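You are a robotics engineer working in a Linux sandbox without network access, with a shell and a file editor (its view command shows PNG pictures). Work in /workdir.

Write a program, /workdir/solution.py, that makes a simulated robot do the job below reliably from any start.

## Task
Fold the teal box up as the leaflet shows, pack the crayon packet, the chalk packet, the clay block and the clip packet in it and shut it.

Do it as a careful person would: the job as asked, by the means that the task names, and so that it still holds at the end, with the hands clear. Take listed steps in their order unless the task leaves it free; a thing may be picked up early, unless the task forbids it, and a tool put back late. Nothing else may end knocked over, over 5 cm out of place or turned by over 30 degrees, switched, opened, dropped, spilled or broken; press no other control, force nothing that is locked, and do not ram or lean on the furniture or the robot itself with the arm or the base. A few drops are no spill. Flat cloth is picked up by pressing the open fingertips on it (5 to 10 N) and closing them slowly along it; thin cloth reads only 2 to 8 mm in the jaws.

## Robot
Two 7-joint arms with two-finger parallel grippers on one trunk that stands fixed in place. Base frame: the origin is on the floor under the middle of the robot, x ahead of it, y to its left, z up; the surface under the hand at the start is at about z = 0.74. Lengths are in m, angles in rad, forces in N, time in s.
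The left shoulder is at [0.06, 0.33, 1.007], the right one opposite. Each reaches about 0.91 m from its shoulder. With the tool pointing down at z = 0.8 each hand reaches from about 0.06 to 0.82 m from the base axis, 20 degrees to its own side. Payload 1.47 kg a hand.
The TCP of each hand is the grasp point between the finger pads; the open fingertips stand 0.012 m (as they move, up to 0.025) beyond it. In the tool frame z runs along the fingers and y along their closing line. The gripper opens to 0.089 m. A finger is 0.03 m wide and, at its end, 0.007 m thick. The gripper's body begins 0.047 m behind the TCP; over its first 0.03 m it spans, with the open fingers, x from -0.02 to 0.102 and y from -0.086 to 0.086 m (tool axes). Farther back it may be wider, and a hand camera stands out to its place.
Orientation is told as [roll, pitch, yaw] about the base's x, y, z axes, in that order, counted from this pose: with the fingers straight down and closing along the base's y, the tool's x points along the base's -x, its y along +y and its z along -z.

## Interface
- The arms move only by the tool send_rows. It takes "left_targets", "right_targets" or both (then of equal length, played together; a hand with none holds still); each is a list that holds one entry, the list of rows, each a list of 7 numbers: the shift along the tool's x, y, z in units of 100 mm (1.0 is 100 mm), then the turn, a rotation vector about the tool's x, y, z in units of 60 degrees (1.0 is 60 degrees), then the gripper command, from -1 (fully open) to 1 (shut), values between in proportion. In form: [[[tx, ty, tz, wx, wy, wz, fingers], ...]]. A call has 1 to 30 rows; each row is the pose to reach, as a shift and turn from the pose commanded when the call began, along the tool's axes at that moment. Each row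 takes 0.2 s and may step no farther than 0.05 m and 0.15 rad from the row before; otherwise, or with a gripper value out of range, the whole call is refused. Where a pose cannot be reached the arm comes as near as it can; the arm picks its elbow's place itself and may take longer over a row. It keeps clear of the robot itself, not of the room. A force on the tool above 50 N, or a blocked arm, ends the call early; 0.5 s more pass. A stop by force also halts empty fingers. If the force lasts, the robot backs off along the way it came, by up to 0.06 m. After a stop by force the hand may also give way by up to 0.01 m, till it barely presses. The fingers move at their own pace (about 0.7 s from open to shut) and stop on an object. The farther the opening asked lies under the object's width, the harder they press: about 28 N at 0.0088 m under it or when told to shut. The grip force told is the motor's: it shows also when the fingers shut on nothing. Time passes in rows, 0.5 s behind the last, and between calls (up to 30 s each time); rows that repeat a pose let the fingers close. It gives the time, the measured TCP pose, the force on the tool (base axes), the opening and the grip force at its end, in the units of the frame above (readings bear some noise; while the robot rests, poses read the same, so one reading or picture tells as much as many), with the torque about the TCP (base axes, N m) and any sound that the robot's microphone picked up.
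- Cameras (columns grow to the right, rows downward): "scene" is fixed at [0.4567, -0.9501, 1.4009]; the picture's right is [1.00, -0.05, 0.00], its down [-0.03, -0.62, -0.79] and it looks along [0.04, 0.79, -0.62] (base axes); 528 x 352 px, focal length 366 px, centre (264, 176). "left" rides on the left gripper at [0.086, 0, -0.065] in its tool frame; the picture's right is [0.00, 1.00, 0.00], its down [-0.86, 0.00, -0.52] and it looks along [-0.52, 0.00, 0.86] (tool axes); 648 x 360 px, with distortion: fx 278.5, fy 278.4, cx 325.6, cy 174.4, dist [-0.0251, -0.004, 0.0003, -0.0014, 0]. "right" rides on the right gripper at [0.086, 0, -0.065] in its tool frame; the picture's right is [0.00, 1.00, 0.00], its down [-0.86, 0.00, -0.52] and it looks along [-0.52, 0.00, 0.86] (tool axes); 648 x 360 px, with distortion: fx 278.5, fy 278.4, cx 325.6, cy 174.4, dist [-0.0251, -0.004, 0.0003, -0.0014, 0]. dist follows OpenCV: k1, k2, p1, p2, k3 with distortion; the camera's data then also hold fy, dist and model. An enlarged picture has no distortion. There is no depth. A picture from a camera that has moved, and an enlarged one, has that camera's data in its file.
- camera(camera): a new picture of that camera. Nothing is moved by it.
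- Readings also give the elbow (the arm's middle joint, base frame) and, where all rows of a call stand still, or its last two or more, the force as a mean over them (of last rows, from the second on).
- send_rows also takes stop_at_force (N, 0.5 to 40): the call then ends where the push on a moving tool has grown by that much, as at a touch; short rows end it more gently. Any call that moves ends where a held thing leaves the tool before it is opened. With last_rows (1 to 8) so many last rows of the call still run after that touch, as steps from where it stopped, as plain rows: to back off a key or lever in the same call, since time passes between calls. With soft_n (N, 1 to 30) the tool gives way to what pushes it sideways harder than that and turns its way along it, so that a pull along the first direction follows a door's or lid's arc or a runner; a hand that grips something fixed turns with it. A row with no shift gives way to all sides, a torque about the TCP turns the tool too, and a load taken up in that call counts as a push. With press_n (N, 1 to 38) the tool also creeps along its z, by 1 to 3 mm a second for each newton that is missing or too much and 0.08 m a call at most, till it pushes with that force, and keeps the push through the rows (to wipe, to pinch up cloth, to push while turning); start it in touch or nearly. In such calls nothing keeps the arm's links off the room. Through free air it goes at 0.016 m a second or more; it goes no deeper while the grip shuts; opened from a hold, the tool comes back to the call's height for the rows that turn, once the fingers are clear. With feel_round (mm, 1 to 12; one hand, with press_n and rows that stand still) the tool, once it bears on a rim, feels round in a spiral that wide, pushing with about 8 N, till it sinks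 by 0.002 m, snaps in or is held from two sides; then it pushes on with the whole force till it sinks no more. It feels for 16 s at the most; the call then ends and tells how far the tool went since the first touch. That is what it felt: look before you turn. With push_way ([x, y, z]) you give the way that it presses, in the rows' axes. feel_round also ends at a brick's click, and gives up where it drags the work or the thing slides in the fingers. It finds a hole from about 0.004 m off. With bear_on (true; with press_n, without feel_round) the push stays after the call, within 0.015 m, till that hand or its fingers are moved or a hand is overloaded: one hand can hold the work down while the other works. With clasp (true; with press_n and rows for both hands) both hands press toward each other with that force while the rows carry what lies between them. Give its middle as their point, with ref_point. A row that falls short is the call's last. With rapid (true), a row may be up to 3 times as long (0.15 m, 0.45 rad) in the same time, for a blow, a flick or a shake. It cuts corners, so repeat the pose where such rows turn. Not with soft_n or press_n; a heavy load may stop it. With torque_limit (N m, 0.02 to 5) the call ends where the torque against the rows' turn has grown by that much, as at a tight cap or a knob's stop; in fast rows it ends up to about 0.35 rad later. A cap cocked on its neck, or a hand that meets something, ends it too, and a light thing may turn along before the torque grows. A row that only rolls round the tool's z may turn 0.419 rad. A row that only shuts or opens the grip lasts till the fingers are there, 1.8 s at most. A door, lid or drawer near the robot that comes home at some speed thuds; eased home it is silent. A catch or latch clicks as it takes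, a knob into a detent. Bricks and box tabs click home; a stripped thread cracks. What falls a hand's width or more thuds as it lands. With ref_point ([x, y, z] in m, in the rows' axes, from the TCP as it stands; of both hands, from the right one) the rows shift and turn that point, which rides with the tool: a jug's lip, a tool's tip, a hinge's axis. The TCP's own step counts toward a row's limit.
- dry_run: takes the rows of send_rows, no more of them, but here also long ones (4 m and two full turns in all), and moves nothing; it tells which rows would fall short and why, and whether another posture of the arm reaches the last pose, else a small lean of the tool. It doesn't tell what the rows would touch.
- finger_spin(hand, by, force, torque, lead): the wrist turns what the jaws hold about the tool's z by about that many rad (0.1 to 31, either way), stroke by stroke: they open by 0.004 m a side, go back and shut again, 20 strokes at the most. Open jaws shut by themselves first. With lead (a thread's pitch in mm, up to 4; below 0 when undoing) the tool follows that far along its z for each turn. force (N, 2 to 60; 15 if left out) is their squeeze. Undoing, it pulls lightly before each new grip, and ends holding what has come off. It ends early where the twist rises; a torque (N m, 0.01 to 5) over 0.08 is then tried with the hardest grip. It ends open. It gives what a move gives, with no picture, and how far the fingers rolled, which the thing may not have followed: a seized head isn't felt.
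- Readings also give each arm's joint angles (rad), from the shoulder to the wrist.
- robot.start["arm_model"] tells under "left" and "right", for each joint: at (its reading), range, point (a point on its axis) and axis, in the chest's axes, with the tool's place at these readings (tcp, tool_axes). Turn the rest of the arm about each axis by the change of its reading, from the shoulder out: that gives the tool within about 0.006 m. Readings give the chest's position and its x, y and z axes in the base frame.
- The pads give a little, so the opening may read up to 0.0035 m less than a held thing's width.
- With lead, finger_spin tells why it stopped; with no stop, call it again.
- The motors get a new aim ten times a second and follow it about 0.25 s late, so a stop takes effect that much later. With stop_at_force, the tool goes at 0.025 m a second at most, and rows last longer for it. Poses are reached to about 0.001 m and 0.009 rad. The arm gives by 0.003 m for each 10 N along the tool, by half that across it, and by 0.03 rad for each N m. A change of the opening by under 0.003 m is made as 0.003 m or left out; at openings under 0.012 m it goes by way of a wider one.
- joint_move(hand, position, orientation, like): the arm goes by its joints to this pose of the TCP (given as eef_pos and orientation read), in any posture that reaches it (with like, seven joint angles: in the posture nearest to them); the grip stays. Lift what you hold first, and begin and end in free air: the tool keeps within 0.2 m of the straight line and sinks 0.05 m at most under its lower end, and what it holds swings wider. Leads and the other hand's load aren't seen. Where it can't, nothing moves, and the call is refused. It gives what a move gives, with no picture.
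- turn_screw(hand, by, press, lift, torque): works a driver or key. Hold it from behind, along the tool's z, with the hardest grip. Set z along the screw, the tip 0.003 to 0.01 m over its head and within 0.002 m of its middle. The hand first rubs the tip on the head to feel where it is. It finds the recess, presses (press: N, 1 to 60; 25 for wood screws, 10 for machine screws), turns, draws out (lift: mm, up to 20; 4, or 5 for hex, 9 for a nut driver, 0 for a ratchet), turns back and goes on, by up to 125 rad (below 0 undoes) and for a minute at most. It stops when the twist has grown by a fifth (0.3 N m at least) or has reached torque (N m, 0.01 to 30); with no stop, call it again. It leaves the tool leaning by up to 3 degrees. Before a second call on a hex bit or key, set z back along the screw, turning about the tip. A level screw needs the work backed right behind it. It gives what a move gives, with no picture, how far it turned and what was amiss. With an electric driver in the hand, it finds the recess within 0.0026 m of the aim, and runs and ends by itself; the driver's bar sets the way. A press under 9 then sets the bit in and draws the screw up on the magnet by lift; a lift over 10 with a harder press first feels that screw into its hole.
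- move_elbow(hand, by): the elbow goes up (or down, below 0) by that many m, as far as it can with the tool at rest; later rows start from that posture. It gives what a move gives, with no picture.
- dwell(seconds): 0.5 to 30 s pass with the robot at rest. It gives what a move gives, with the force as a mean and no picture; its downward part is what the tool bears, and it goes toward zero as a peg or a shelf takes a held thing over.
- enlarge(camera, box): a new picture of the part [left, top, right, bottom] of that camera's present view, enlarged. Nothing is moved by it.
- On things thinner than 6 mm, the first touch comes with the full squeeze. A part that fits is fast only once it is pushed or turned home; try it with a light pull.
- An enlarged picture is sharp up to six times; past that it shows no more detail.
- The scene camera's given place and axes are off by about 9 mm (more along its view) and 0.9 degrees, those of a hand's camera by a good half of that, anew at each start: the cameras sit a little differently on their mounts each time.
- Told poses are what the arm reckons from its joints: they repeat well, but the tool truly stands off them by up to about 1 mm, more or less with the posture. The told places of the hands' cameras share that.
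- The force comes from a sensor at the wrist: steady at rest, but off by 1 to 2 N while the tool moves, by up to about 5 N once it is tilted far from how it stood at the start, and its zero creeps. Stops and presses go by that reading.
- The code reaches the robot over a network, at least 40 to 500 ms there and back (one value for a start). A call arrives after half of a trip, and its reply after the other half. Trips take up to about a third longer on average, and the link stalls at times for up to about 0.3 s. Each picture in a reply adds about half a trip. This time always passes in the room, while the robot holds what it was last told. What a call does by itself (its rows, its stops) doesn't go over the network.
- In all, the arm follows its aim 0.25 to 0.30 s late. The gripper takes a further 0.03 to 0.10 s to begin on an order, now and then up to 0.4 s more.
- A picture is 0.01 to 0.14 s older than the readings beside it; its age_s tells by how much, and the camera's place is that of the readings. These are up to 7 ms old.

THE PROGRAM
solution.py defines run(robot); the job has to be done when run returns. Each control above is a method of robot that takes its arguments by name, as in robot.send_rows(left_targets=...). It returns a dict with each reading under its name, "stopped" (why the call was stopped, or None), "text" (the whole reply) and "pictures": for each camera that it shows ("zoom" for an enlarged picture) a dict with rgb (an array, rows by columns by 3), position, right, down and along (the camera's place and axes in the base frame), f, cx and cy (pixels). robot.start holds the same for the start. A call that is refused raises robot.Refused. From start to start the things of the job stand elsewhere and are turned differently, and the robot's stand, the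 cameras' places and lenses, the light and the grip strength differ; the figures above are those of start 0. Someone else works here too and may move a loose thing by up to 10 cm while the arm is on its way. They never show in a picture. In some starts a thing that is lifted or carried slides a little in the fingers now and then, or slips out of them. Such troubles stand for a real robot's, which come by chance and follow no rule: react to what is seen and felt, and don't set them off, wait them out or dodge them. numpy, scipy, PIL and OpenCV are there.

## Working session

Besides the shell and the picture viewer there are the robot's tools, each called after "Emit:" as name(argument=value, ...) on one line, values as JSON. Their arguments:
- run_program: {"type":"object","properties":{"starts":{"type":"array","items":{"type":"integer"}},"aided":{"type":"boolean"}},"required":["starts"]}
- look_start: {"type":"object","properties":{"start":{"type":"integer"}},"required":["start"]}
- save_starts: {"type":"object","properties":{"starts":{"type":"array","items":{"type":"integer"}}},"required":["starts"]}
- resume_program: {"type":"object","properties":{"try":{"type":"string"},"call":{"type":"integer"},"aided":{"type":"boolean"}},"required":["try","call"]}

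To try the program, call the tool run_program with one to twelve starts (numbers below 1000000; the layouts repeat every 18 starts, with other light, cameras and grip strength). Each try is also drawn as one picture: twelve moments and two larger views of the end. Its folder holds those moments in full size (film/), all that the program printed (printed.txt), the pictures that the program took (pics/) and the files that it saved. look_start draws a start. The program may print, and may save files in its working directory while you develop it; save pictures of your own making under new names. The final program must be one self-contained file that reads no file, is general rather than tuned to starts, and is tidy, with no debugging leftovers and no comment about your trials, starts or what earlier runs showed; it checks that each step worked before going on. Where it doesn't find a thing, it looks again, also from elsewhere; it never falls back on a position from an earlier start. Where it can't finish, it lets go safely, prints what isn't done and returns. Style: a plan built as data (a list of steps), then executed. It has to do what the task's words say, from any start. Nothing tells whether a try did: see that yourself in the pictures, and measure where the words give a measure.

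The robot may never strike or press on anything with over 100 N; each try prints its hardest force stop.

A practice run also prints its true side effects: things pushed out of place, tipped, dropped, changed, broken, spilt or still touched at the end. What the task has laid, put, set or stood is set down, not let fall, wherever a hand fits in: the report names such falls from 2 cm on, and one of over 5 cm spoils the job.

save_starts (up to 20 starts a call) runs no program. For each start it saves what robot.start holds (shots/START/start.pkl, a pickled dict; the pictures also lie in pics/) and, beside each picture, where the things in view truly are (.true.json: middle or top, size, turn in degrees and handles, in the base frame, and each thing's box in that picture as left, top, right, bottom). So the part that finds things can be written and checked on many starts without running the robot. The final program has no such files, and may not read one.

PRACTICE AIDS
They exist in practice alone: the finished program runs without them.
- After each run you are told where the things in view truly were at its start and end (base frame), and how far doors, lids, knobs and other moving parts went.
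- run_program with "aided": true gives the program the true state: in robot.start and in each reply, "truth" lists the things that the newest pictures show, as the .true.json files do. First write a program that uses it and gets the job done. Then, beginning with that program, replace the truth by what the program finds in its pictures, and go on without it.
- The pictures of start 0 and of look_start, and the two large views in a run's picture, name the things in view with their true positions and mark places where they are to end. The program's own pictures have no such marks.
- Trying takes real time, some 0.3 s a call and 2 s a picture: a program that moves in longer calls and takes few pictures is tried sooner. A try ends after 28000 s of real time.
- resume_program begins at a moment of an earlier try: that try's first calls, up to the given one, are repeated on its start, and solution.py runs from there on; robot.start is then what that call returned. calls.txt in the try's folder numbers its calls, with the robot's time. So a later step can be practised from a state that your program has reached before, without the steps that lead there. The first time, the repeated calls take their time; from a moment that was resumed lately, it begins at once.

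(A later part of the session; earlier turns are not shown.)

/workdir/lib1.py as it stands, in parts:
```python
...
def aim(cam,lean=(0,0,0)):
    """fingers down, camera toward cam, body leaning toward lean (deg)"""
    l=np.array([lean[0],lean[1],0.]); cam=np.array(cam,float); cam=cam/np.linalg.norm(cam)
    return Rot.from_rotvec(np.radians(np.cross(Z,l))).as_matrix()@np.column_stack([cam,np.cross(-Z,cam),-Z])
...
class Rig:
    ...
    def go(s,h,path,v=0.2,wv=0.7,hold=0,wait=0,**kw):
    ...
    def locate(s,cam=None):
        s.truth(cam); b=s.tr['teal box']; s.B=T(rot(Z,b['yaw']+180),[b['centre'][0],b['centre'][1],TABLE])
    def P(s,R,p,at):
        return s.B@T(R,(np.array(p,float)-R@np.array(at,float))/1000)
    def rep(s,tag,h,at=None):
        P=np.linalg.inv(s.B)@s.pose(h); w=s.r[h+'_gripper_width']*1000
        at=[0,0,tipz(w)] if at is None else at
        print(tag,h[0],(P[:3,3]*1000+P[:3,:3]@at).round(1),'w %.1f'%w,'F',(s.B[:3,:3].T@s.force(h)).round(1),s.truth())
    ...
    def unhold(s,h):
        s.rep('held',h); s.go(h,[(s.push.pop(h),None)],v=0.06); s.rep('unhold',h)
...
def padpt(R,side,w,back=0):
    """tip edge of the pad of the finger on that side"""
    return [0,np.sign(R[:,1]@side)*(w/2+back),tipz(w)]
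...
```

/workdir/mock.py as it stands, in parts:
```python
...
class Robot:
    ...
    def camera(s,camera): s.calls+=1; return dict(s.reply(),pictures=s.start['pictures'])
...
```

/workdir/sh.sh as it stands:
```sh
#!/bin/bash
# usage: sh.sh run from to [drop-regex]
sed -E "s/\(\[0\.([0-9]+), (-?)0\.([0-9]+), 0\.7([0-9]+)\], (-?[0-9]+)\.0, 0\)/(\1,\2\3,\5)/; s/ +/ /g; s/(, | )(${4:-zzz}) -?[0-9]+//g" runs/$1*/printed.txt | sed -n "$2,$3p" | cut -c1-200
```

```bash
cd /workdir; cat > main.py <<'E'
def run(robot):
    g=Rig(robot); g.locate('left'); g.w['left']=30; g.w['right']=30
    h='right'; g.push[h]=g.cmd[h].copy(); g.push[h][2,3]+=0.006; g.cmd[h][2,3]-=0.013; g.cmd[h][:2,3]-=0.0052*np.array([0.91,0.41])
    g.locate(); h='left'
    def pt(v,z,w,l):
        R=aim(U,l*V); return (g.P(R,[0,v,z],padpt(R,-V,w)),w)
    g.go(h,[pt(160,115,0,25),pt(150,62,0,25)],v=0.12)
    g.go(h,[pt(*a) for a in((125,62,0,25),(105,68,0,25),(85,70,0,28),(70,72,0,30),(68,72,45,30),(50,67,45,30),(47,57,45,22),(46,47,45,15),(48,36,42,10),(53,27,37,5),(58,20,31,0),(62,13,27,0))],v=0.04,hold=1); g.rep('ready',h)
    for a in((65,11,24,0),(70,11,19,0),(76,11,13,0),(82,11,0,0)):
        g.go(h,[pt(*a)],v=0.05,hold=2); g.rep(('roll',a),h); print(g.r['left_grip_force'],g.r['left_torque'])
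    robot.camera(camera='left')
    for a in((82,14,0,0),(82,17,0,0),(82,17,0,6),(82,17,0,12),(82,17,0,18)):
        if g.r['left_gripper_width']<0.013: break
        g.go(h,[pt(*a)],v=0.05,hold=2); g.rep(('roll',a),h); print(g.r['left_grip_force'],g.r['left_torque'])
    robot.camera(camera='left')
    g.go(h,[pt(68,19,30,0)],v=0.08,hold=1); g.rep('open',h); g.go(h,[pt(68,80,30,0)],v=0.08,hold=1); g.rep('end',h)
    g.unhold('right')
E
cat lib1.py body.py main.py > solution.py
```

```text
(no output)
```

Emit:
resume_program(try="033_start9", call=83, aided=true)

```text
start 9: the program ran to its end; ended at 245 s after 16 calls; force stops 0; side effects: none; picture: runs/035_start9/film.png
truly, at the start (base frame, m): teal box middle [0.515, -0.069, 0.741], turned 179.0 degrees; crayon packet middle [0.727, 0.292, 0.757], turned 118.0 degrees; teal box inside top [0.515, -0.071, 0.743], turned 179.0 degrees; chalk packet middle [0.686, 0.371, 0.759], turned 118.0 degrees; clay block middle [0.612, 0.231, 0.758], turned 118.0 degrees; clip packet middle [0.57, 0.311, 0.758], turned 118.0 degrees; teal box back wall middle [0.512, -0.182, 0.741], turned to -0.0 degrees (shut 90.0, open 0.0); teal box right side middle [0.387, -0.066, 0.741], turned to 0.0 degrees (shut 90.0, open 0.0); teal box right back ear middle [0.384, -0.178, 0.741], turned to 0.0 degrees (shut 90.0, open 0.0); teal box front wall middle [0.518, 0.044, 0.741], turned to -0.0 degrees (shut 90.0, open 0.0); teal box left side middle [0.643, -0.072, 0.741], turned to 0.0 degrees (shut 90.0, open 0.0); teal box left back ear middle [0.64, -0.185, 0.741], turned to 0.0 degrees (shut 90.0, open 0.0); teal box wall top middle [0.519, 0.074, 0.741], turned to -0.0 degrees (shut 90.0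, open 0.0); order board middle [0.649, 0.301, 0.744], turned 118.0 degrees; teal box right front ear middle [0.39, 0.047, 0.741], turned to -0.0 degrees (shut 90.0, open 0.0); teal box lid middle [0.509, -0.29, 0.741], turned to 0.0 degrees (shut 90.0, open 0.0)
truly, at the end (base frame, m): teal box middle [0.515, -0.072, 0.741], turned 179.0 degrees; crayon packet middle [0.727, 0.292, 0.757], turned 118.0 degrees; teal box inside top [0.515, -0.074, 0.743], turned 179.0 degrees; chalk packet middle [0.686, 0.371, 0.759], turned 118.0 degrees; teal box wall top middle [0.517, 0.011, 0.795], turned to 77.9 degrees (shut 90.0, open 0.0); teal box back wall middle [0.513, -0.186, 0.742], turned to 0.0 degrees (shut 90.0, open 0.0); teal box inner wall middle [0.516, 0.007, 0.77], turned to 101.2 degrees (shut 90.0, open 0.0); teal box front wall middle [0.517, 0.014, 0.768], turned to 89.6 degrees (shut 90.0, open 0.0); teal box right back ear middle [0.441, -0.159, 0.768], turned to 80.7 degrees (shut 90.0, open 0.0); teal box left back ear middle [0.586, -0.162, 0.768], turned to 80.4 degrees (shut 90.0, open 0.0); teal box left front ear middle [0.589, 0.01, 0.768], turned to 89.6 degrees (shut 90.0, open 0.0); teal box right front ear middle [0.444, 0.012, 0.768], turned to 89.6 degrees (shut 90.0, open 0.0); teal box right side middle [0.414, -0.071, 0.768], turned to 90.1 degrees (shut 90.0, open 0.0); teal box left side middle [0.617, -0.074, 0.768], turned to 89.5 degrees (shut 90.0, open 0.0); teal box lid middle [0.511, -0.294, 0.742], turned to -0.0 degrees (shut 90.0, open 0.0); teal box right lid wing middle [0.393, -0.295, 0.742], turned to 0.1 degrees (shut 90.0, open 0.0)
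truly, parts that move: teal box back wall turns from 90 (shut) to 0 (open) degrees: -0 at the start, -0 to 0.2 on the way, 0 at the end; teal box right side turns from 90 (shut) to 0 (open) degrees: 0 at the start, 0 to 90.1 on the way, 90.1 at the end; teal box right back ear turns from 90 (shut) to 0 (open) degrees: 0 at the start, 0 to 80.7 on the way, 80.7 at the end; teal box front wall turns from 90 (shut) to 0 (open) degrees: -0 at the start, -0 to 90.5 on the way, 89.6 at the end; teal box left side turns from 90 (shut) to 0 (open) degrees: 0 at the start, 0 to 90.2 on the way, 89.5 at the end; teal box left back ear turns from 90 (shut) to 0 (open) degrees: 0 at the start, 0 to 80.4 on the way, 80.4 at the end; teal box wall top turns from 90 (shut) to 0 (open) degrees: -0 at the start, -0 to 97.7 on the way, 77.9 at the end; teal box right front ear turns from 90 (shut) to 0 (open) degrees: -0 at the start, -0 to 90.1 on the way, 89.6 at the end
ready l [ 0.7 73.7 15.7] w 27.6 F [1. 1. 5.] t=229.7 ([0.515, -0.072, 0.741], 179.0, 0) iw 56, wt 98, fw 90, lfe 91, rfe 90, rbe 81, lbe 80, rs 90, ls 90
   >> stopped in row 3 (left hand): the held thing left the tool; the commanded pose is now the measured one
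('roll', (65, 11, 24, 0)) l [ 0.8 76.6 13.5] w 22.0 F [-1.   5.   5.3] t=234.2 ([0.515, -0.072, 0.741], 179.0, 0) iw 74, fw 89, wt 89, lfe 90, rfe 90, rbe 81, lbe 80, rs 90, ls 90
19.3 [-0.5, 0.13, -0.08]
('roll', (70, 11, 19, 0)) l [ 0.8 76.8 13.5] w 22.0 F [0.7 1.  3.3] t=235.4 ([0.515, -0.072, 0.741], 179.0, 0) iw 74, fw 89, wt 89, lfe 90, rfe 90, rbe 81, lbe 80, rs 90, ls 90
12.0 [-0.36, 0.08, -0.06]
('roll', (76, 11, 13, 0)) l [ 0.7 78.7 13.8] w 18.5 F [ 1.8 -2.   2.2] t=236.7 ([0.515, -0.072, 0.741], 179.0, 0) iw 88, fw 89, wt 80, lfe 90, rfe 90, rbe 81, lbe 80, rs 90, ls 90
25.0 [-0.56, 0.23, -0.03]
('roll', (82, 11, 0, 0)) l [ 0.8 79.5 13.9] w 16.8 F [0.1 1.2 4.8] t=237.8 ([0.515, -0.072, 0.741], 179.0, 0) iw 94, fw 89, wt 76, lfe 90, rfe 90, rbe 81, lbe 80, rs 90, ls 90
27.6 [-0.54, 0.14, 0.0]
('roll', (82, 14, 0, 0)) l [ 0.9 83.  14.1] w 9.1 F [1.3 2.1 1.5] t=239.7 ([0.515, -0.072, 0.741], 179.0, 0) iw 109, fw 90, wt 72, lfe 90, rfe 90, rbe 81, lbe 80, rs 90, ls 90
25.0 [-0.11, 0.02, -0.11]
open l [ 0.  82.4 19.4] w 30.4 F [ 0.1  0.9 -0.5] t=241.6 ([0.515, -0.072, 0.741], 179.0, 0) wt 77, iw 102, fw 90, rfe 90, lfe 90, rbe 81, lbe 80, rs 90, ls 90
end l [ 0.8 82.4 80.2] w 30.4 F [-0.1  0.9 -0.8] t=243.2 ([0.515, -0.072, 0.741], 179.0, 0) wt 78, iw 101, fw 90, rbe 81, lbe 80, lfe 90, rfe 90, rs 90, ls 90
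held r [ -1.  -42.2   8.7] w 30.8 F [-4.1 -0.9 29.6] t=243.2 ([0.515, -0.072, 0.741], 179.0, 0) wt 78, iw 101, fw 90, rbe 81, lbe 80, lfe 90, rfe 90, rs 90, ls 90
   >> stopped in row 2 (right hand): the held thing left the tool; the commanded pose is now the measured one
unhold r [ -2.  -42.   14.4] w 28.7 F [0.2 0.3 0.4] t=245.2 ([0.515, -0.072, 0.741], 179.0, 0) wt 78, iw 101, fw 90, rbe 81, lbe 80, lfe 90, rfe 90, rs 90, ls 90
```

```bash
cd /workdir; ./sh.sh 035 1 40 'lbe|rbe'; ls runs/035*/pics
```

```text
ready l [ 0.7 73.7 15.7] w 27.6 F [1. 1. 5.] t=229.7 (515,-072,179) iw 56, wt 98, fw 90, lfe 91, rfe 90, rs 90, ls 90
 >> stopped in row 3 (left hand): the held thing left the tool; the commanded pose is now the measured one
('roll', (65, 11, 24, 0)) l [ 0.8 76.6 13.5] w 22.0 F [-1. 5. 5.3] t=234.2 (515,-072,179) iw 74, fw 89, wt 89, lfe 90, rfe 90, rs 90, ls 90
19.3 [-0.5, 0.13, -0.08]
('roll', (70, 11, 19, 0)) l [ 0.8 76.8 13.5] w 22.0 F [0.7 1. 3.3] t=235.4 (515,-072,179) iw 74, fw 89, wt 89, lfe 90, rfe 90, rs 90, ls 90
12.0 [-0.36, 0.08, -0.06]
('roll', (76, 11, 13, 0)) l [ 0.7 78.7 13.8] w 18.5 F [ 1.8 -2. 2.2] t=236.7 (515,-072,179) iw 88, fw 89, wt 80, lfe 90, rfe 90, rs 90, ls 90
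25.0 [-0.56, 0.23, -0.03]
('roll', (82, 11, 0, 0)) l [ 0.8 79.5 13.9] w 16.8 F [0.1 1.2 4.8] t=237.8 (515,-072,179) iw 94, fw 89, wt 76, lfe 90, rfe 90, rs 90, ls 90
27.6 [-0.54, 0.14, 0.0]
('roll', (82, 14, 0, 0)) l [ 0.9 83. 14.1] w 9.1 F [1.3 2.1 1.5] t=239.7 (515,-072,179) iw 109, fw 90, wt 72, lfe 90, rfe 90, rs 90, ls 90
25.0 [-0.11, 0.02, -0.11]
open l [ 0. 82.4 19.4] w 30.4 F [ 0.1 0.9 -0.5] t=241.6 (515,-072,179) wt 77, iw 102, fw 90, rfe 90, lfe 90, rs 90, ls 90
end l [ 0.8 82.4 80.2] w 30.4 F [-0.1 0.9 -0.8] t=243.2 (515,-072,179) wt 78, iw 101, fw 90, lfe 90, rfe 90, rs 90, ls 90
held r [ -1. -42.2 8.7] w 30.8 F [-4.1 -0.9 29.6] t=243.2 (515,-072,179) wt 78, iw 101, fw 90, lfe 90, rfe 90, rs 90, ls 90
 >> stopped in row 2 (right hand): the held thing left the tool; the commanded pose is now the measured one
unhold r [ -2. -42. 14.4] w 28.7 F [0.2 0.3 0.4] t=245.2 (515,-072,179) wt 78, iw 101, fw 90, lfe 90, rfe 90, rs 90, ls 90
114_left.json
114_left.png
124_left.json
124_left.png
126_left.json
126_left.png
```

```bash
cd /workdir && ls && ls runs | tail -5 && cat lib1.py
```

```text
body.py
head.py
lib0.py
lib1.py
main.py
mock.py
mont.py
pics
rect.py
res.py
runs
sh.sh
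shots
solution.py
start0
t2.py
tail.py
topv.py
v
031_start9
032_start9
033_start9
034_start9
035_start9
import re
import numpy as np
from scipy.spatial.transform import Rotation as Rot
np.set_printoptions(precision=3,suppress=True,linewidth=200)
R0=np.diag([-1.,1,-1])
def ori2R(o): return Rot.from_euler('xyz',o).as_matrix()@R0
def rot(axis,deg):
    a=np.array(axis,float); return Rot.from_rotvec(a/np.linalg.norm(a)*np.radians(deg)).as_matrix()
def T(R,p):
    M=np.eye(4);M[:3,:3]=R;M[:3,3]=p;return M
TABLE=0.740
U,V,Z=np.eye(3)
def tipz(w): return 12+np.sqrt(55**2-(w/2-9)**2)-42.01
def aim(cam,lean=(0,0,0)):
    """fingers down, camera toward cam, body leaning toward lean (deg)"""
    l=np.array([lean[0],lean[1],0.]); cam=np.array(cam,float); cam=cam/np.linalg.norm(cam)
    return Rot.from_rotvec(np.radians(np.cross(Z,l))).as_matrix()@np.column_stack([cam,np.cross(-Z,cam),-Z])
def split(R):
    up=-R[:,2]; ax=np.cross(Z,up); n=np.linalg.norm(ax)
    lv=ax/n*np.arctan2(n,up[2]) if n>1e-9 else ax
    c=Rot.from_rotvec(-lv).as_matrix()@R[:,0]
    return lv,np.arctan2(c[1],c[0])
def join(lv,az): return Rot.from_rotvec(lv).as_matrix()@aim([np.cos(az),np.sin(az),0])
SH={'left':np.array([0.06,0.33,1.007]),'right':np.array([0.06,-0.33,1.007])}
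class Rig:
    def __init__(s,robot):
        s.robot=robot; s.r=robot.start; s.cmd={}; s.w={}; s.tr={}; s.push={}
        for h in('left','right'):
            s.cmd[h]=s.pose(h); w=s.r[h+'_gripper_width']*1000; s.w[h]=89 if w>88 else (0 if w<3 else w)
    def pose(s,h): return T(ori2R(s.r[h+'_orientation']),s.r[h+'_eef_pos'])
    def force(s,h): return np.array(s.r.get(h+'_mean force',s.r[h+'_contact_force']))
    def go(s,h,path,v=0.2,wv=0.7,hold=0,wait=0,**kw):
        rows=[(s.cmd[h],s.w[h])]*wait
        A,wa=s.cmd[h],s.w[h]
        for B,wb in path:
            B=A if B is None else B; wb=wa if wb is None else wb
            rv=Rot.from_matrix(A[:3,:3].T@B[:3,:3]).as_rotvec()
            k=max(1,int(np.ceil(np.linalg.norm(B[:3,3]-A[:3,3])/(v*0.2)-1e-6)),int(np.ceil(np.linalg.norm(rv)/(wv*0.2)-1e-6)))
            for j in range(1,k+1):
                f=j/k; rows.append((T(A[:3,:3]@Rot.from_rotvec(rv*f).as_matrix(),A[:3,3]*(1-f)+B[:3,3]*f),wa*(1-f)+wb*f))
            A,wa=B,wb
        rows+=[(A,wa)]*hold
        i=0
        while i<len(rows):
            m=min(30,len(rows)-i)
            while max(Rot.from_matrix(s.cmd[h][:3,:3].T@P[:3,:3]).magnitude() for P,_ in rows[i:i+m])>2.9: m-=1
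            L=[]
            for P,w in rows[i:i+m]:
                D=np.linalg.inv(s.cmd[h])@P
                L.append([float(x) for x in (*(D[:3,3]*10),*(Rot.from_matrix(D[:3,:3]).as_rotvec()/(np.pi/3)),np.clip(1-2*w/89,-1,1))])
            s.r=s.robot.send_rows(**{h+'_targets':[L]},**kw)
            s.cmd[h],s.w[h]=rows[i+m-1]
            extra=[l for l in s.r['text'].split('\n') if l and not l.startswith(('left_','right_','time_s','chest','left joints','right joints','truth','stops so far'))]
            if extra: print('   >>',' | '.join(extra)[:400])
            if 'press_n' in kw or 'soft_n' in kw: s.cmd[h]=s.pose(h)
            if s.r['stopped']:
                why,text=s.r['stopped'],s.r['text']; o='left' if h=='right' else 'right'; was=s.cmd[o]
                s.cmd={k:s.pose(k) for k in s.cmd}
                if 'held thing' not in why: return s.r
                if o in s.push: s.go(o,[(was,None)],v=0.03)
                k=int(re.search(r'row (\d+)',text).group(1)); rest=rows[i+k-1:]; s.w[h]=rest[0][1]
                return s.go(h,rest,v=0.24,wv=0.74,**kw)
            e=np.linalg.norm(s.pose(h)[:3,3]-s.cmd[h][:3,3])
            if e>0.025: print('OFF',h,e)
            i+=m
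        return s.r
    def truth(s,cam=None):
        r=s.robot.camera(camera=cam) if cam else s.r; s.tr.update({t['name']:t for t in r['truth']}); now={t['name']:t for t in r['truth']}
        b=s.tr.get('teal box')
        return 't=%.1f '%s.r['time_s']+str((b['centre'],b['yaw'],b['tilt']))+' '+', '.join('%s %.0f'%(''.join(x[0] for x in n[9:].split()),t['now']) for n,t in now.items() if 'now' in t and abs(t['now'])>0.5)
    def locate(s,cam=None):
        s.truth(cam); b=s.tr['teal box']; s.B=T(rot(Z,b['yaw']+180),[b['centre'][0],b['centre'][1],TABLE])
    def P(s,R,p,at):
        return s.B@T(R,(np.array(p,float)-R@np.array(at,float))/1000)
    def rep(s,tag,h,at=None):
        P=np.linalg.inv(s.B)@s.pose(h); w=s.r[h+'_gripper_width']*1000
        at=[0,0,tipz(w)] if at is None else at
        print(tag,h[0],(P[:3,3]*1000+P[:3,:3]@at).round(1),'w %.1f'%w,'F',(s.B[:3,:3].T@s.force(h)).round(1),s.truth())
    def turn_to(s,h,G):
        """camera azimuth change that keeps the last joint in range"""
        A=s.cmd[h]; az=lambda M:np.arctan2(*(M[:3,3]-SH[h])[1::-1])
        sg=1 if h=='left' else -1
        d=split(G[:3,:3])[1]-split(A[:3,:3])[1]
        j=s.r[h+'_joint angles'][6]
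        return min((d+2*np.pi*k for k in(-2,-1,0,1,2)),key=lambda d:abs(j+sg*(d-(az(G)-az(A)))))
    def travel(s,h,G,w,z=0.86,v=0.22):
        A=s.cmd[h]; (l0,a0),(l1,_)=split(A[:3,:3]),split(G[:3,:3]); d=s.turn_to(h,G)
        p0=A[:3,3].copy();p1=G[:3,3].copy(); p0[2]=max(p0[2],z); p1[2]=max(p1[2],z)
        n=int(max(np.linalg.norm(p1-p0)/(v*0.2),np.hypot(d,np.linalg.norm(l1-l0))/0.135))+1
        path=[(T(A[:3,:3],p0),None)]+[(T(join(l0+(l1-l0)*f,a0+d*f),p0+(p1-p0)*f),w) for f in np.arange(1,n+1)/n]+[(G,w)]
        s.go(h,path,v=v*1.05,wv=0.74)
        e=np.linalg.norm(s.pose(h)[:3,3]-G[:3,3])
        if e>0.003: print('travel off',e); s.cmd[h]=s.pose(h); s.go(h,[(G,w)],v=0.05)
    def way(s,h,d): return [float(x) for x in s.cmd[h][:3,:3].T@s.B[:3,:3]@np.array(d,float)]
    def hold(s,h,p,lean,w=30,N=30,k=0.4,cam=None,z=0.86):
        lean=np.array(lean,float); R=aim(-lean if cam is None else cam,lean); a=np.linalg.norm(lean)
        at=[14.5*np.sign(R[2,0]*-1) if abs(R[2,0])>0.05 else 0,0,tipz(w)]
        s.travel(h,s.P(R,[p[0],p[1],9],at),w,z=z); s.push[h]=s.cmd[h].copy()
        s.go(h,[(s.P(R,[p[0],p[1],3],at),w)],v=0.03)
        rad=s.pose(h)[:3,3]-SH[h]; rad[2]=0; d=-Z-k*rad/np.linalg.norm(rad)
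        s.shift(h,8*d,v=0.02,hold=2); s.rep('hold',h,at); f=s.force(h)[2]
        s.shift(h,np.clip((N-f)/max(f/7,1.1),0,19)*d,v=0.02,hold=2); s.rep('hold',h,at)
    def shift(s,h,d,w=None,sync=False,**kw):
        G=s.cmd[h].copy(); G[:3,3]+=np.array(d)/1000; s.go(h,[(G,w)],**kw)
        if sync: s.cmd[h]=s.pose(h)
    def unhold(s,h):
        s.rep('held',h); s.go(h,[(s.push.pop(h),None)],v=0.06); s.rep('unhold',h)
    def rise(s,h,dz=60,w=None):
        G=s.cmd[h].copy(); G[2,3]+=dz/1000; s.go(h,[(G,w)],v=0.15)
def padpt(R,side,w,back=0):
    """tip edge of the pad of the finger on that side"""
    return [0,np.sign(R[:,1]@side)*(w/2+back),tipz(w)]
def prise(g,h,H,o,L,cam,P=14,top=42,w=44,z=0.86):
    H=np.array(H,float); R=aim(cam,6*o); at=padpt(R,o,w)
    g.travel(h,g.P(R,H+o*(L+5)+Z*8,at),w,z=z)
    g.go(h,[(g.P(R,H+o*(L+5)-Z*0.3,at),w),(g.P(R,H+o*(L-2)-Z*0.3,at),w)],v=0.02); g.rep('at edge',h,at)
    C=g.cmd[h]
    path=[]
    for t in np.radians([1.5,3.5,6,9,13,17,22,27,32,37,top]):
        G=C.copy(); G[:3,3]+=g.B[:3,:3]@(o*L*(np.cos(t)-1)+Z*L*np.sin(t))/1000; path.append((G,w))
    g.go(h,path,wait=7,press_n=P,push_way=g.way(h,-o)); g.rep('prised',h,at)
    t=np.radians(top); g.shift(h,g.B[:3,:3]@(o*(L*(1-np.cos(t))+15)-Z*L*np.sin(t)*0.3),sync=True,v=0.08,hold=1); g.rep('let go',h,at)
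def overfold(g,h,H,o,L,cam,top=160,dwell=9,w=30,start=18,l=12):
    H=np.array(H,float); r=L-14; R=aim(cam,o*l); at=padpt(R,o,w)
    def pt(th,out=0,dz=0):
        t=np.radians(th)
        edge=o*(L*np.cos(t)+1.5*np.sin(t))+Z*(1.5+L*np.sin(t)-1.5*np.cos(t))
        face=o*(r*np.cos(t)+1.5*np.sin(t))+Z*(1.5+r*np.sin(t)-1.5*np.cos(t))
        p=edge+R[:,2]*min(L-r,edge[2]-4) if th<90-l else face
        return (g.P(R,H+p+o*out+Z*dz,at),w)
    arc=lambda a,b:[pt(t) for t in np.linspace(a,b,int(abs(b-a)/12)+2)]
    g.go(h,[pt(start,out=9)]+arc(start,top),v=0.08,hold=1); g.rep('over',h,at)
    if dwell: g.r=g.robot.dwell(seconds=dwell); g.rep('dwelt',h,at)
    g.go(h,arc(top,75)+[pt(75,dz=45)],v=0.1); g.rep('back',h,at)
def ear(g,h,o,e,z=0.86,top=155,dwell=5,lean=2,zt=29,y=52):
    H=o*101.5+e*83.2+Z*1.5; sg=np.cross(e,-o)[2]; R0=aim(-sg*V,o*lean); a=-R0[:,2]
    def pt(phi,w,zz=zt):
        Q=rot(a,sg*phi); return (g.P(Q@R0,H+a*zz+Q@e*y,[0,0,tipz(0)]),w)
    g.travel(h,pt(-10,56,62)[0],56,z=z)
    g.go(h,[pt(-10,56),pt(-10,0)],v=0.08,hold=3); g.rep('gripped',h)
    g.go(h,[pt(p,0) for p in np.linspace(0,top,21)],hold=1+5*dwell); g.rep('twisted',h)
    g.go(h,[pt(p,0) for p in np.linspace(top,90,10)[1:]]+[pt(90,24)],hold=1); g.rep('open',h)
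    g.go(h,[pt(90,24,72)],v=0.1); g.rep('ear done',h)
def front(g,h):
    H=np.array([0,86.5,0]); o=V; L=110; w=36
    R=aim(U,6*o); at=padpt(R,o,w)
    g.travel(h,g.P(R,H+o*(L+5)+Z*8,at),w)
    g.go(h,[(g.P(R,H+o*(L+5)-Z*0.6,at),w),(g.P(R,H+o*(L-2)-Z*0.6,at),w)],v=0.02); g.rep('at edge',h,at)
    C=g.cmd[h]; path=[]
    for z in (1.5,3,5,8,12,16,20,24,28,32,36,40,44,48,52):
        G=C.copy(); G[:3,3]+=g.B[:3,:3]@(-o*0.0085*z*z+Z*z)/1000; path.append((G,w))
    g.go(h,path,wait=7,press_n=15,push_way=g.way(h,-o)); g.rep('up',h,at)
    g.shift(h,g.B[:3,:3]@(o*42-Z*25),sync=True,v=0.08,hold=1); g.rep('let go',h,at)
    g.locate()
    R=aim(U,15*o); at=padpt(R,o,w)
    def pt(v,z): return (g.P(R,[0,v,z],at),w)
    g.go(h,[pt(203,3),pt(192,3),pt(187,7),pt(181,19),pt(171,30),pt(159,38),pt(149,41)],v=0.06,hold=1); g.rep('curled',h,at)
    def held(th,l,w=0,r=31):
        t=np.radians(th); R=aim(U,l*o); m=np.radians(90-l)
        p=H+Z*1.5+53.1*(o*np.cos(t)+Z*np.sin(t))+7*(o*np.cos(m)+Z*np.sin(m))-R[:,2]*(r-7-2.5*min(1,th/30))
        return (g.P(R,p,[0,0,tipz(0)]),w)
    g.go(h,[held(0,15,24,40),held(0,15,16),held(0,15)],hold=3); g.rep('gripped',h)
    for a in(0,30,60):
        g.go(h,[held(t,15-t/6) for t in np.linspace(a,a+30,5)],v=0.08,hold=1); g.rep('lifted',h)
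    g.go(h,[held(t,0) for t in (80,70,60,52)]+[held(52,0,30)],v=0.08,hold=1); g.rep('back',h)
    g.go(h,[held(52,0,30,75)],v=0.1); g.rep('off',h)
def roll(g,h):
    def pt(v,z,w,l):
        R=aim(U,l*V); return (g.P(R,[0,v,z],padpt(R,-V,w)),w)
    g.go(h,[pt(160,115,0,25),pt(150,62,0,25)],v=0.12)
    for a in((125,62,0,25),(105,68,0,25),(85,70,0,28),(70,72,0,30),(68,72,45,30),(50,67,45,30),(47,57,45,22),(46,47,45,15),(48,36,42,10),(53,27,37,5),(60,22,29,0),(66,22,23,2),(71,23,18,6),(76,24,13,8),(80,22,8,4),(82,19,3,0)):
        g.go(h,[pt(*a)],v=0.05,hold=1); g.rep(('roll',a),h)
    g.go(h,[pt(68,19,30,0)],v=0.08,hold=1); g.rep('open',h); g.go(h,[pt(68,80,30,0)],v=0.08,hold=1); g.rep('rolled',h)
def back(g,h):
    H=np.array([0,-86.5,1.5])
    def held(th,l,w=0,r=18):
        t=np.radians(th); R=aim(U,l*V)
        return (g.P(R,H+215.5*(-V*np.cos(t)+Z*np.sin(t))-R[:,2]*r,[0,0,tipz(0)]),w)
    lean=lambda t:np.interp(t,[0,30,90],[5,10,40])
    g.travel(h,held(0,5,36,56)[0],36)
    g.go(h,[held(0,5,36),held(0,5)],v=0.08,hold=3); g.rep('gripped',h)
    for a in(0,30,60):
        g.go(h,[held(t,lean(t)) for t in np.linspace(a,a+30,5)],v=0.12,hold=1); g.rep('lifted',h)
    g.go(h,[],hold=15); g.rep('dwelt',h)
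    g.go(h,[held(t,40) for t in (80,70,60,52)]+[held(52,40,50)],v=0.1,hold=1); g.rep('back',h)
    g.go(h,[held(52,40,50,65)],v=0.1); g.rep('off',h)
def shut(g,h):
    w=50
    def pt(v,z,l):
        R=aim(-V,-l*V); return (g.P(R,[0,v,z],[-14.5,0,tipz(w)]),w)
    g.travel(h,pt(-270,200,20)[0],w,z=1.02)
    g.go(h,[pt(-260,135,20)]); g.rep('behind',h)
    for a in((-215,140,20),(-170,165,20),(-120,180,20),(-80,185,15)):
        g.go(h,[pt(*a)],v=0.08); g.rep(('shut',a),h)
    for al in(15,30,45,55,62,68,73,78,84,90,92):
        t=np.radians(al); r=130
        g.go(h,[pt(-86.5+r*np.sin(t)-1.5*np.cos(t),54.6+r*np.cos(t)+1.5*np.sin(t),10)],v=0.06,hold=1); g.rep(('shut',al),h)
    g.r=g.robot.dwell(seconds=5); g.rep('dwelt',h)
    for d in(5,10,30,60): g.shift(h,Z*d,v=0.04,hold=2); g.rep('up',h)
```

```bash
cd /workdir && cat body.py && echo ------- && cat main.py && echo ------ && cat mock.py && cat sh.sh
```

```text
def s1(g):
    g.locate('scene')
    g.hold('left',[55,50],25*V); g.locate()
    prise(g,'right',[-101.5,50,0],-U,53,-V)
    g.locate(); overfold(g,'right',[-101.5,-20,0],-U,53,-V)
    g.locate(); g.travel('right',g.P(aim(-V),[0,-150,110],[0,0,0]),44)
    g.unhold('left'); g.hold('left',[-45,50],25*V,z=0.76); g.locate()
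    g.travel('right',g.P(aim(-V),[170,-120,110],[0,0,0]),44)
    prise(g,'right',[101.5,50,0],U,53,-V)
    g.locate(); overfold(g,'right',[101.5,-20,0],U,53,-V,top=163)
def s2(g):
    g.travel('right',g.P(aim(-V),[130,-120,110],[0,0,0]),56)
    g.unhold('left'); g.hold('left',[20,122],30*V,w=60,z=0.76)
    g.locate(); ear(g,'right',U,-V)
    g.locate(); ear(g,'right',-U,-V)
    g.travel('right',g.P(aim(-V),[0,-150,110],[0,0,0]),60)
    g.unhold('left'); g.travel('left',g.P(aim(V),[-110,150,110],[0,0,0]),56)
    g.locate(); g.hold('right',[0,-120],-18*V,w=60,cam=-V); g.locate()
    ear(g,'left',-U,V)
    g.locate(); ear(g,'left',U,V)
    g.travel('left',g.P(aim(U),[0,200,110],[0,0,0]),36)
    g.unhold('right')
def s3(g):
    g.locate(); g.hold('right',[0,-55],-25*V,w=30,cam=-V,z=0.76)
    g.locate(); front(g,'left')
    g.locate(); roll(g,'left')
    g.unhold('right')
def s4(g):
    g.travel('right',g.P(aim(-V),[-140,-300,110],[0,0,0]),44)
    g.locate(); g.hold('left',[50,-195],25*V); g.locate()
    prise(g,'right',[-97,-215,0],-U,43,-V)
    g.locate(); overfold(g,'right',[-97,-262,0],-U,43,-V,top=155,dwell=5)
    g.locate(); g.travel('right',g.P(aim(-V),[0,-380,110],[0,0,0]),44)
    g.unhold('left'); g.hold('left',[-45,-195],25*V,z=0.76); g.locate()
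    g.travel('right',g.P(aim(-V),[160,-350,110],[0,0,0]),44)
    prise(g,'right',[97,-215,0],U,43,-V)
    g.locate(); overfold(g,'right',[97,-262,0],U,43,-V,top=158,dwell=5)
    g.travel('right',g.P(aim(U),[60,-400,110],[0,0,0]),44)
    g.unhold('left'); g.hold('left',[0,-185],25*V,w=0,cam=U,z=0.8); g.locate()
    prise(g,'right',[0,-302,0],-V,44,U)
    g.locate(); overfold(g,'right',[0,-302,0],-V,44,U,top=172,dwell=8,w=20,l=20)
    g.unhold('left')
def s5(g):
    g.locate(); g.hold('left',[0,30],20*V,w=40); g.locate()
    back(g,'right')
    g.unhold('left')
    R=aim(U,30*V); g.travel('left',g.P(R,[0,100,45],padpt(R,-V,0,4.3)),0); g.go('left',[(g.P(R,[0,88.5,45],padpt(R,-V,0,4.3)),0)],v=0.03)
    g.locate(); shut(g,'right')
    print(g.truth('scene'))
-------
def run(robot):
    g=Rig(robot); g.locate('left'); g.w['left']=30; g.w['right']=30
    h='right'; g.push[h]=g.cmd[h].copy(); g.push[h][2,3]+=0.006; g.cmd[h][2,3]-=0.013; g.cmd[h][:2,3]-=0.0052*np.array([0.91,0.41])
    g.locate(); h='left'
    def pt(v,z,w,l):
        R=aim(U,l*V); return (g.P(R,[0,v,z],padpt(R,-V,w)),w)
    g.go(h,[pt(160,115,0,25),pt(150,62,0,25)],v=0.12)
    g.go(h,[pt(*a) for a in((125,62,0,25),(105,68,0,25),(85,70,0,28),(70,72,0,30),(68,72,45,30),(50,67,45,30),(47,57,45,22),(46,47,45,15),(48,36,42,10),(53,27,37,5),(58,20,31,0),(62,13,27,0))],v=0.04,hold=1); g.rep('ready',h)
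    for a in((65,11,24,0),(70,11,19,0),(76,11,13,0),(82,11,0,0)):
        g.go(h,[pt(*a)],v=0.05,hold=2); g.rep(('roll',a),h); print(g.r['left_grip_force'],g.r['left_torque'])
    robot.camera(camera='left')
    for a in((82,14,0,0),(82,17,0,0),(82,17,0,6),(82,17,0,12),(82,17,0,18)):
        if g.r['left_gripper_width']<0.013: break
        g.go(h,[pt(*a)],v=0.05,hold=2); g.rep(('roll',a),h); print(g.r['left_grip_force'],g.r['left_torque'])
    robot.camera(camera='left')
    g.go(h,[pt(68,19,30,0)],v=0.08,hold=1); g.rep('open',h); g.go(h,[pt(68,80,30,0)],v=0.08,hold=1); g.rep('end',h)
    g.unhold('right')
------
"""kinematic stand-in: checks row limits, reach, joint ranges and hand-to-hand clearance"""
import numpy as np,pickle,json,sys,runpy
from scipy.spatial.transform import Rotation as Rot
R0=np.diag([-1.,1,-1])
class Refused(Exception): pass
def rv(a,t):
    K=np.array([[0,-a[2],a[1]],[a[2],0,-a[0]],[-a[1],a[0],0]]); return np.eye(3)+np.sin(t)*K+(1-np.cos(t))*K@K
class Arm:
    def __init__(s,m,c):
        s.at=np.array(m['at']); s.ax=np.array(m['axis']); s.ax/=np.linalg.norm(s.ax,axis=1)[:,None]; s.pt=np.array(m['point'])+c; s.rg=np.array(m['range'])
        s.tcp=np.array(m['tcp'])+c; s.R=np.array(m['tool_axes']).T; s.q=s.at.copy()
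    def fk(s,q):
        R=np.eye(3);p=np.zeros(3);A=[];P=[]
        for i in range(7):
            A.append(R@s.ax[i]);P.append(R@s.pt[i]+p)
            r=rv(s.ax[i],q[i]-s.at[i]); p=p+R@(s.pt[i]-r@s.pt[i]); R=R@r
        M=np.eye(4);M[:3,:3]=R@s.R;M[:3,3]=R@s.tcp+p
        return M,np.array(A),np.array(P)
    def ik(s,G):
        q=s.q.copy()
        for it in range(25):
            M,A,P=s.fk(q); e=np.r_[G[:3,3]-M[:3,3],0.3*Rot.from_matrix(G[:3,:3]@M[:3,:3].T).as_rotvec()]
            if np.abs(e).max()<1e-4 and it>0: break
            J=np.vstack([np.cross(A,M[:3,3]-P).T,0.3*A.T]); Ji=J.T@np.linalg.inv(J@J.T+1e-4*np.eye(6)); dq=Ji@e
            if it==0:
                up=np.r_[np.cross(A[:3],P[3]-P[:3])[:,2],0,0,0,0]; dq+=(np.eye(7)-Ji@J)@up*0.5
            q=np.clip(q+dq*min(1,0.3/np.abs(dq).max()),s.rg[:,0],s.rg[:,1])
        s.q=q; return np.linalg.norm(e[:3]),np.linalg.norm(e[3:])/0.3
def tipz(w): return 12+np.sqrt(55**2-(w/2-9)**2)-42.01
def boxes(w):
    t=tipz(w); h=w/2
    B=[]
    for sg in(-1,1):
        B+=[(-15,15,*sorted((sg*h,sg*(h+6))),t-9,t),(-16,16,*sorted((sg*h,sg*(h+15))),t-48,t-9),(-16,16,*sorted((sg*h,sg*(h+30))),t-58,t-48)]
    B+=[(-20,20,-min(55+h,86),min(55+h,86),-80,t-58),(-40,40,-55,55,-150,-48),(20,104,-22,22,-85,-47),(-62,-20,-20,20,-125,-70),(-48,48,-48,48,-290,-150)]
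    return np.array(B,float)
def cloud(M,w):
    pts=[]
    for b in boxes(w):
        g=[np.linspace(b[2*i],b[2*i+1],int((b[2*i+1]-b[2*i])/14)+2) for i in range(3)]
        pts.append(np.stack(np.meshgrid(*g),-1).reshape(-1,3))
    return np.vstack(pts)/1000@M[:3,:3].T+M[:3,3]
def dist(M,w,pts):
    p=(pts-M[:3,3])@M[:3,:3]*1000; b=boxes(w)
    d=np.maximum(b[None,:,0::2]-p[:,None],p[:,None]-b[None,:,1::2])
    return (np.linalg.norm(np.maximum(d,0),axis=2)+np.minimum(d.max(2),0)).min()
class Robot:
    Refused=Refused
    def __init__(s,n):
        s.start=pickle.load(open(f'/workdir/shots/{n}/start.pkl','rb')); s.n=n
        tr={}
        for c in('scene','left','right'):
            for t in json.load(open(f'/workdir/shots/{n}/pics/000_{c}.true.json'))['things']: tr[t['name']]=t
        s.tr=list(tr.values()); s.start['truth']=s.tr
        s.arm={h:Arm(s.start['arm_model'][h],np.array(s.start['chest position'])) for h in('left','right')}
        s.cmd={}; s.w={h:89. for h in s.arm}; s.t=0; s.calls=0
        for h in s.arm:
            M=np.eye(4);M[:3,:3]=Rot.from_euler('xyz',s.start[h+'_orientation']).as_matrix()@R0;M[:3,3]=s.start[h+'_eef_pos']; s.cmd[h]=M
        s.at=dict(s.cmd); s.f={h:0 for h in s.arm}
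    def reply(s):
        r={'stopped':None,'text':'','time_s':s.t,'truth':s.tr,'pictures':{}}
        for h,a in s.arm.items():
            M=s.at[h]; r.update({h+'_eef_pos':list(M[:3,3]),h+'_orientation':list(Rot.from_matrix(M[:3,:3]@R0).as_euler('xyz')),h+'_contact_force':[0,0,s.f[h]],h+'_torque':[0,0,0],h+'_gripper_width':s.w[h]/1000,h+'_grip_force':0,h+'_joint angles':list(a.q)})
        return r
    def camera(s,camera): s.calls+=1; return dict(s.reply(),pictures=s.start['pictures'])
    def dwell(s,seconds): s.t+=seconds; s.calls+=1; return s.reply()
    def send_rows(s,left_targets=None,right_targets=None,**kw):
        json.dumps([left_targets,right_targets,kw])
        rows={h:np.array(t[0]) for h,t in(('left',left_targets),('right',right_targets)) if t}; base=dict(s.cmd); s.calls+=1
        n=len(next(iter(rows.values()))); assert 1<=n<=30; worst={}
        def note(k,v): worst[k]=min(worst.get(k,1e9),v)
        for i in range(n):
            for h,L in rows.items():
                D=np.eye(4);D[:3,:3]=Rot.from_rotvec(L[i,3:6]*np.pi/3).as_matrix();D[:3,3]=L[i,:3]/10; G=base[h]@D; S=np.linalg.inv(s.cmd[h])@G
                r=Rot.from_matrix(S[:3,:3]).as_rotvec()
                if np.linalg.norm(S[:3,3])>0.05 or np.linalg.norm(r)>(0.419 if np.abs(r[:2]).max()<1e-4 else 0.15): raise Refused('step %s'%h)
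                s.cmd[h]=G; s.w[h]=(1-L[i,6])*44.5; G=G.copy(); pen=0.743-cloud(G,s.w[h])[:,2].min(); s.f[h]=max(0,pen*1900)
                G[2,3]+=max(0,pen); s.at[h]=G; e=s.arm[h].ik(G)
                if e[0]>0.002 or e[1]>0.02: note(h+' short mm',-e[0]*1000); note(h+' short deg',-np.degrees(e[1]))
                q=s.arm[h].q
                if abs(q[6])>2.85: note(h+' j7',-abs(q[6]))
                if q[3]<3.2 and np.linalg.norm(s.arm[h].fk(q)[2][4]-s.arm[h].pt[0])>0.635: note(h+' stretched',-np.linalg.norm(s.arm[h].fk(q)[2][4]-s.arm[h].pt[0]))
            d=dist(s.at['left'],s.w['left'],cloud(s.at['right'],s.w['right']))
            if d<20: note('hands',d)
            P={h:s.arm[h].fk(s.arm[h].q)[2] for h in s.arm}
            seg={h:np.vstack([np.linspace(P[h][3],P[h][4],12),np.linspace(P[h][4],P[h][6],4)]) for h in P}
            d=min(np.linalg.norm(seg['left'][:,None]-seg['right'][None],axis=2).min()*1000-100,dist(s.at['left'],s.w['left'],seg['right'])-50,dist(s.at['right'],s.w['right'],seg['left'])-50)
            if d<25: note('arms',d)
        s.t+=0.2*n+0.6
        if worst: print('   MOCK call',s.calls,'t=%.0f'%s.t,{k:round(float(v),3) for k,v in worst.items()})
        return s.reply()
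if __name__=='__main__':
    for n in sys.argv[1:]:
        r=Robot(int(n)); runpy.run_path('/workdir/solution.py')['run'](r); print('== start',n,'calls',r.calls,'t %.0f'%r.t)
#!/bin/bash
# usage: sh.sh run from to [drop-regex]
sed -E "s/\(\[0\.([0-9]+), (-?)0\.([0-9]+), 0\.7([0-9]+)\], (-?[0-9]+)\.0, 0\)/(\1,\2\3,\5)/; s/ +/ /g; s/(, | )(${4:-zzz}) -?[0-9]+//g" runs/$1*/printed.txt | sed -n "$2,$3p" | cut -c1-200
```

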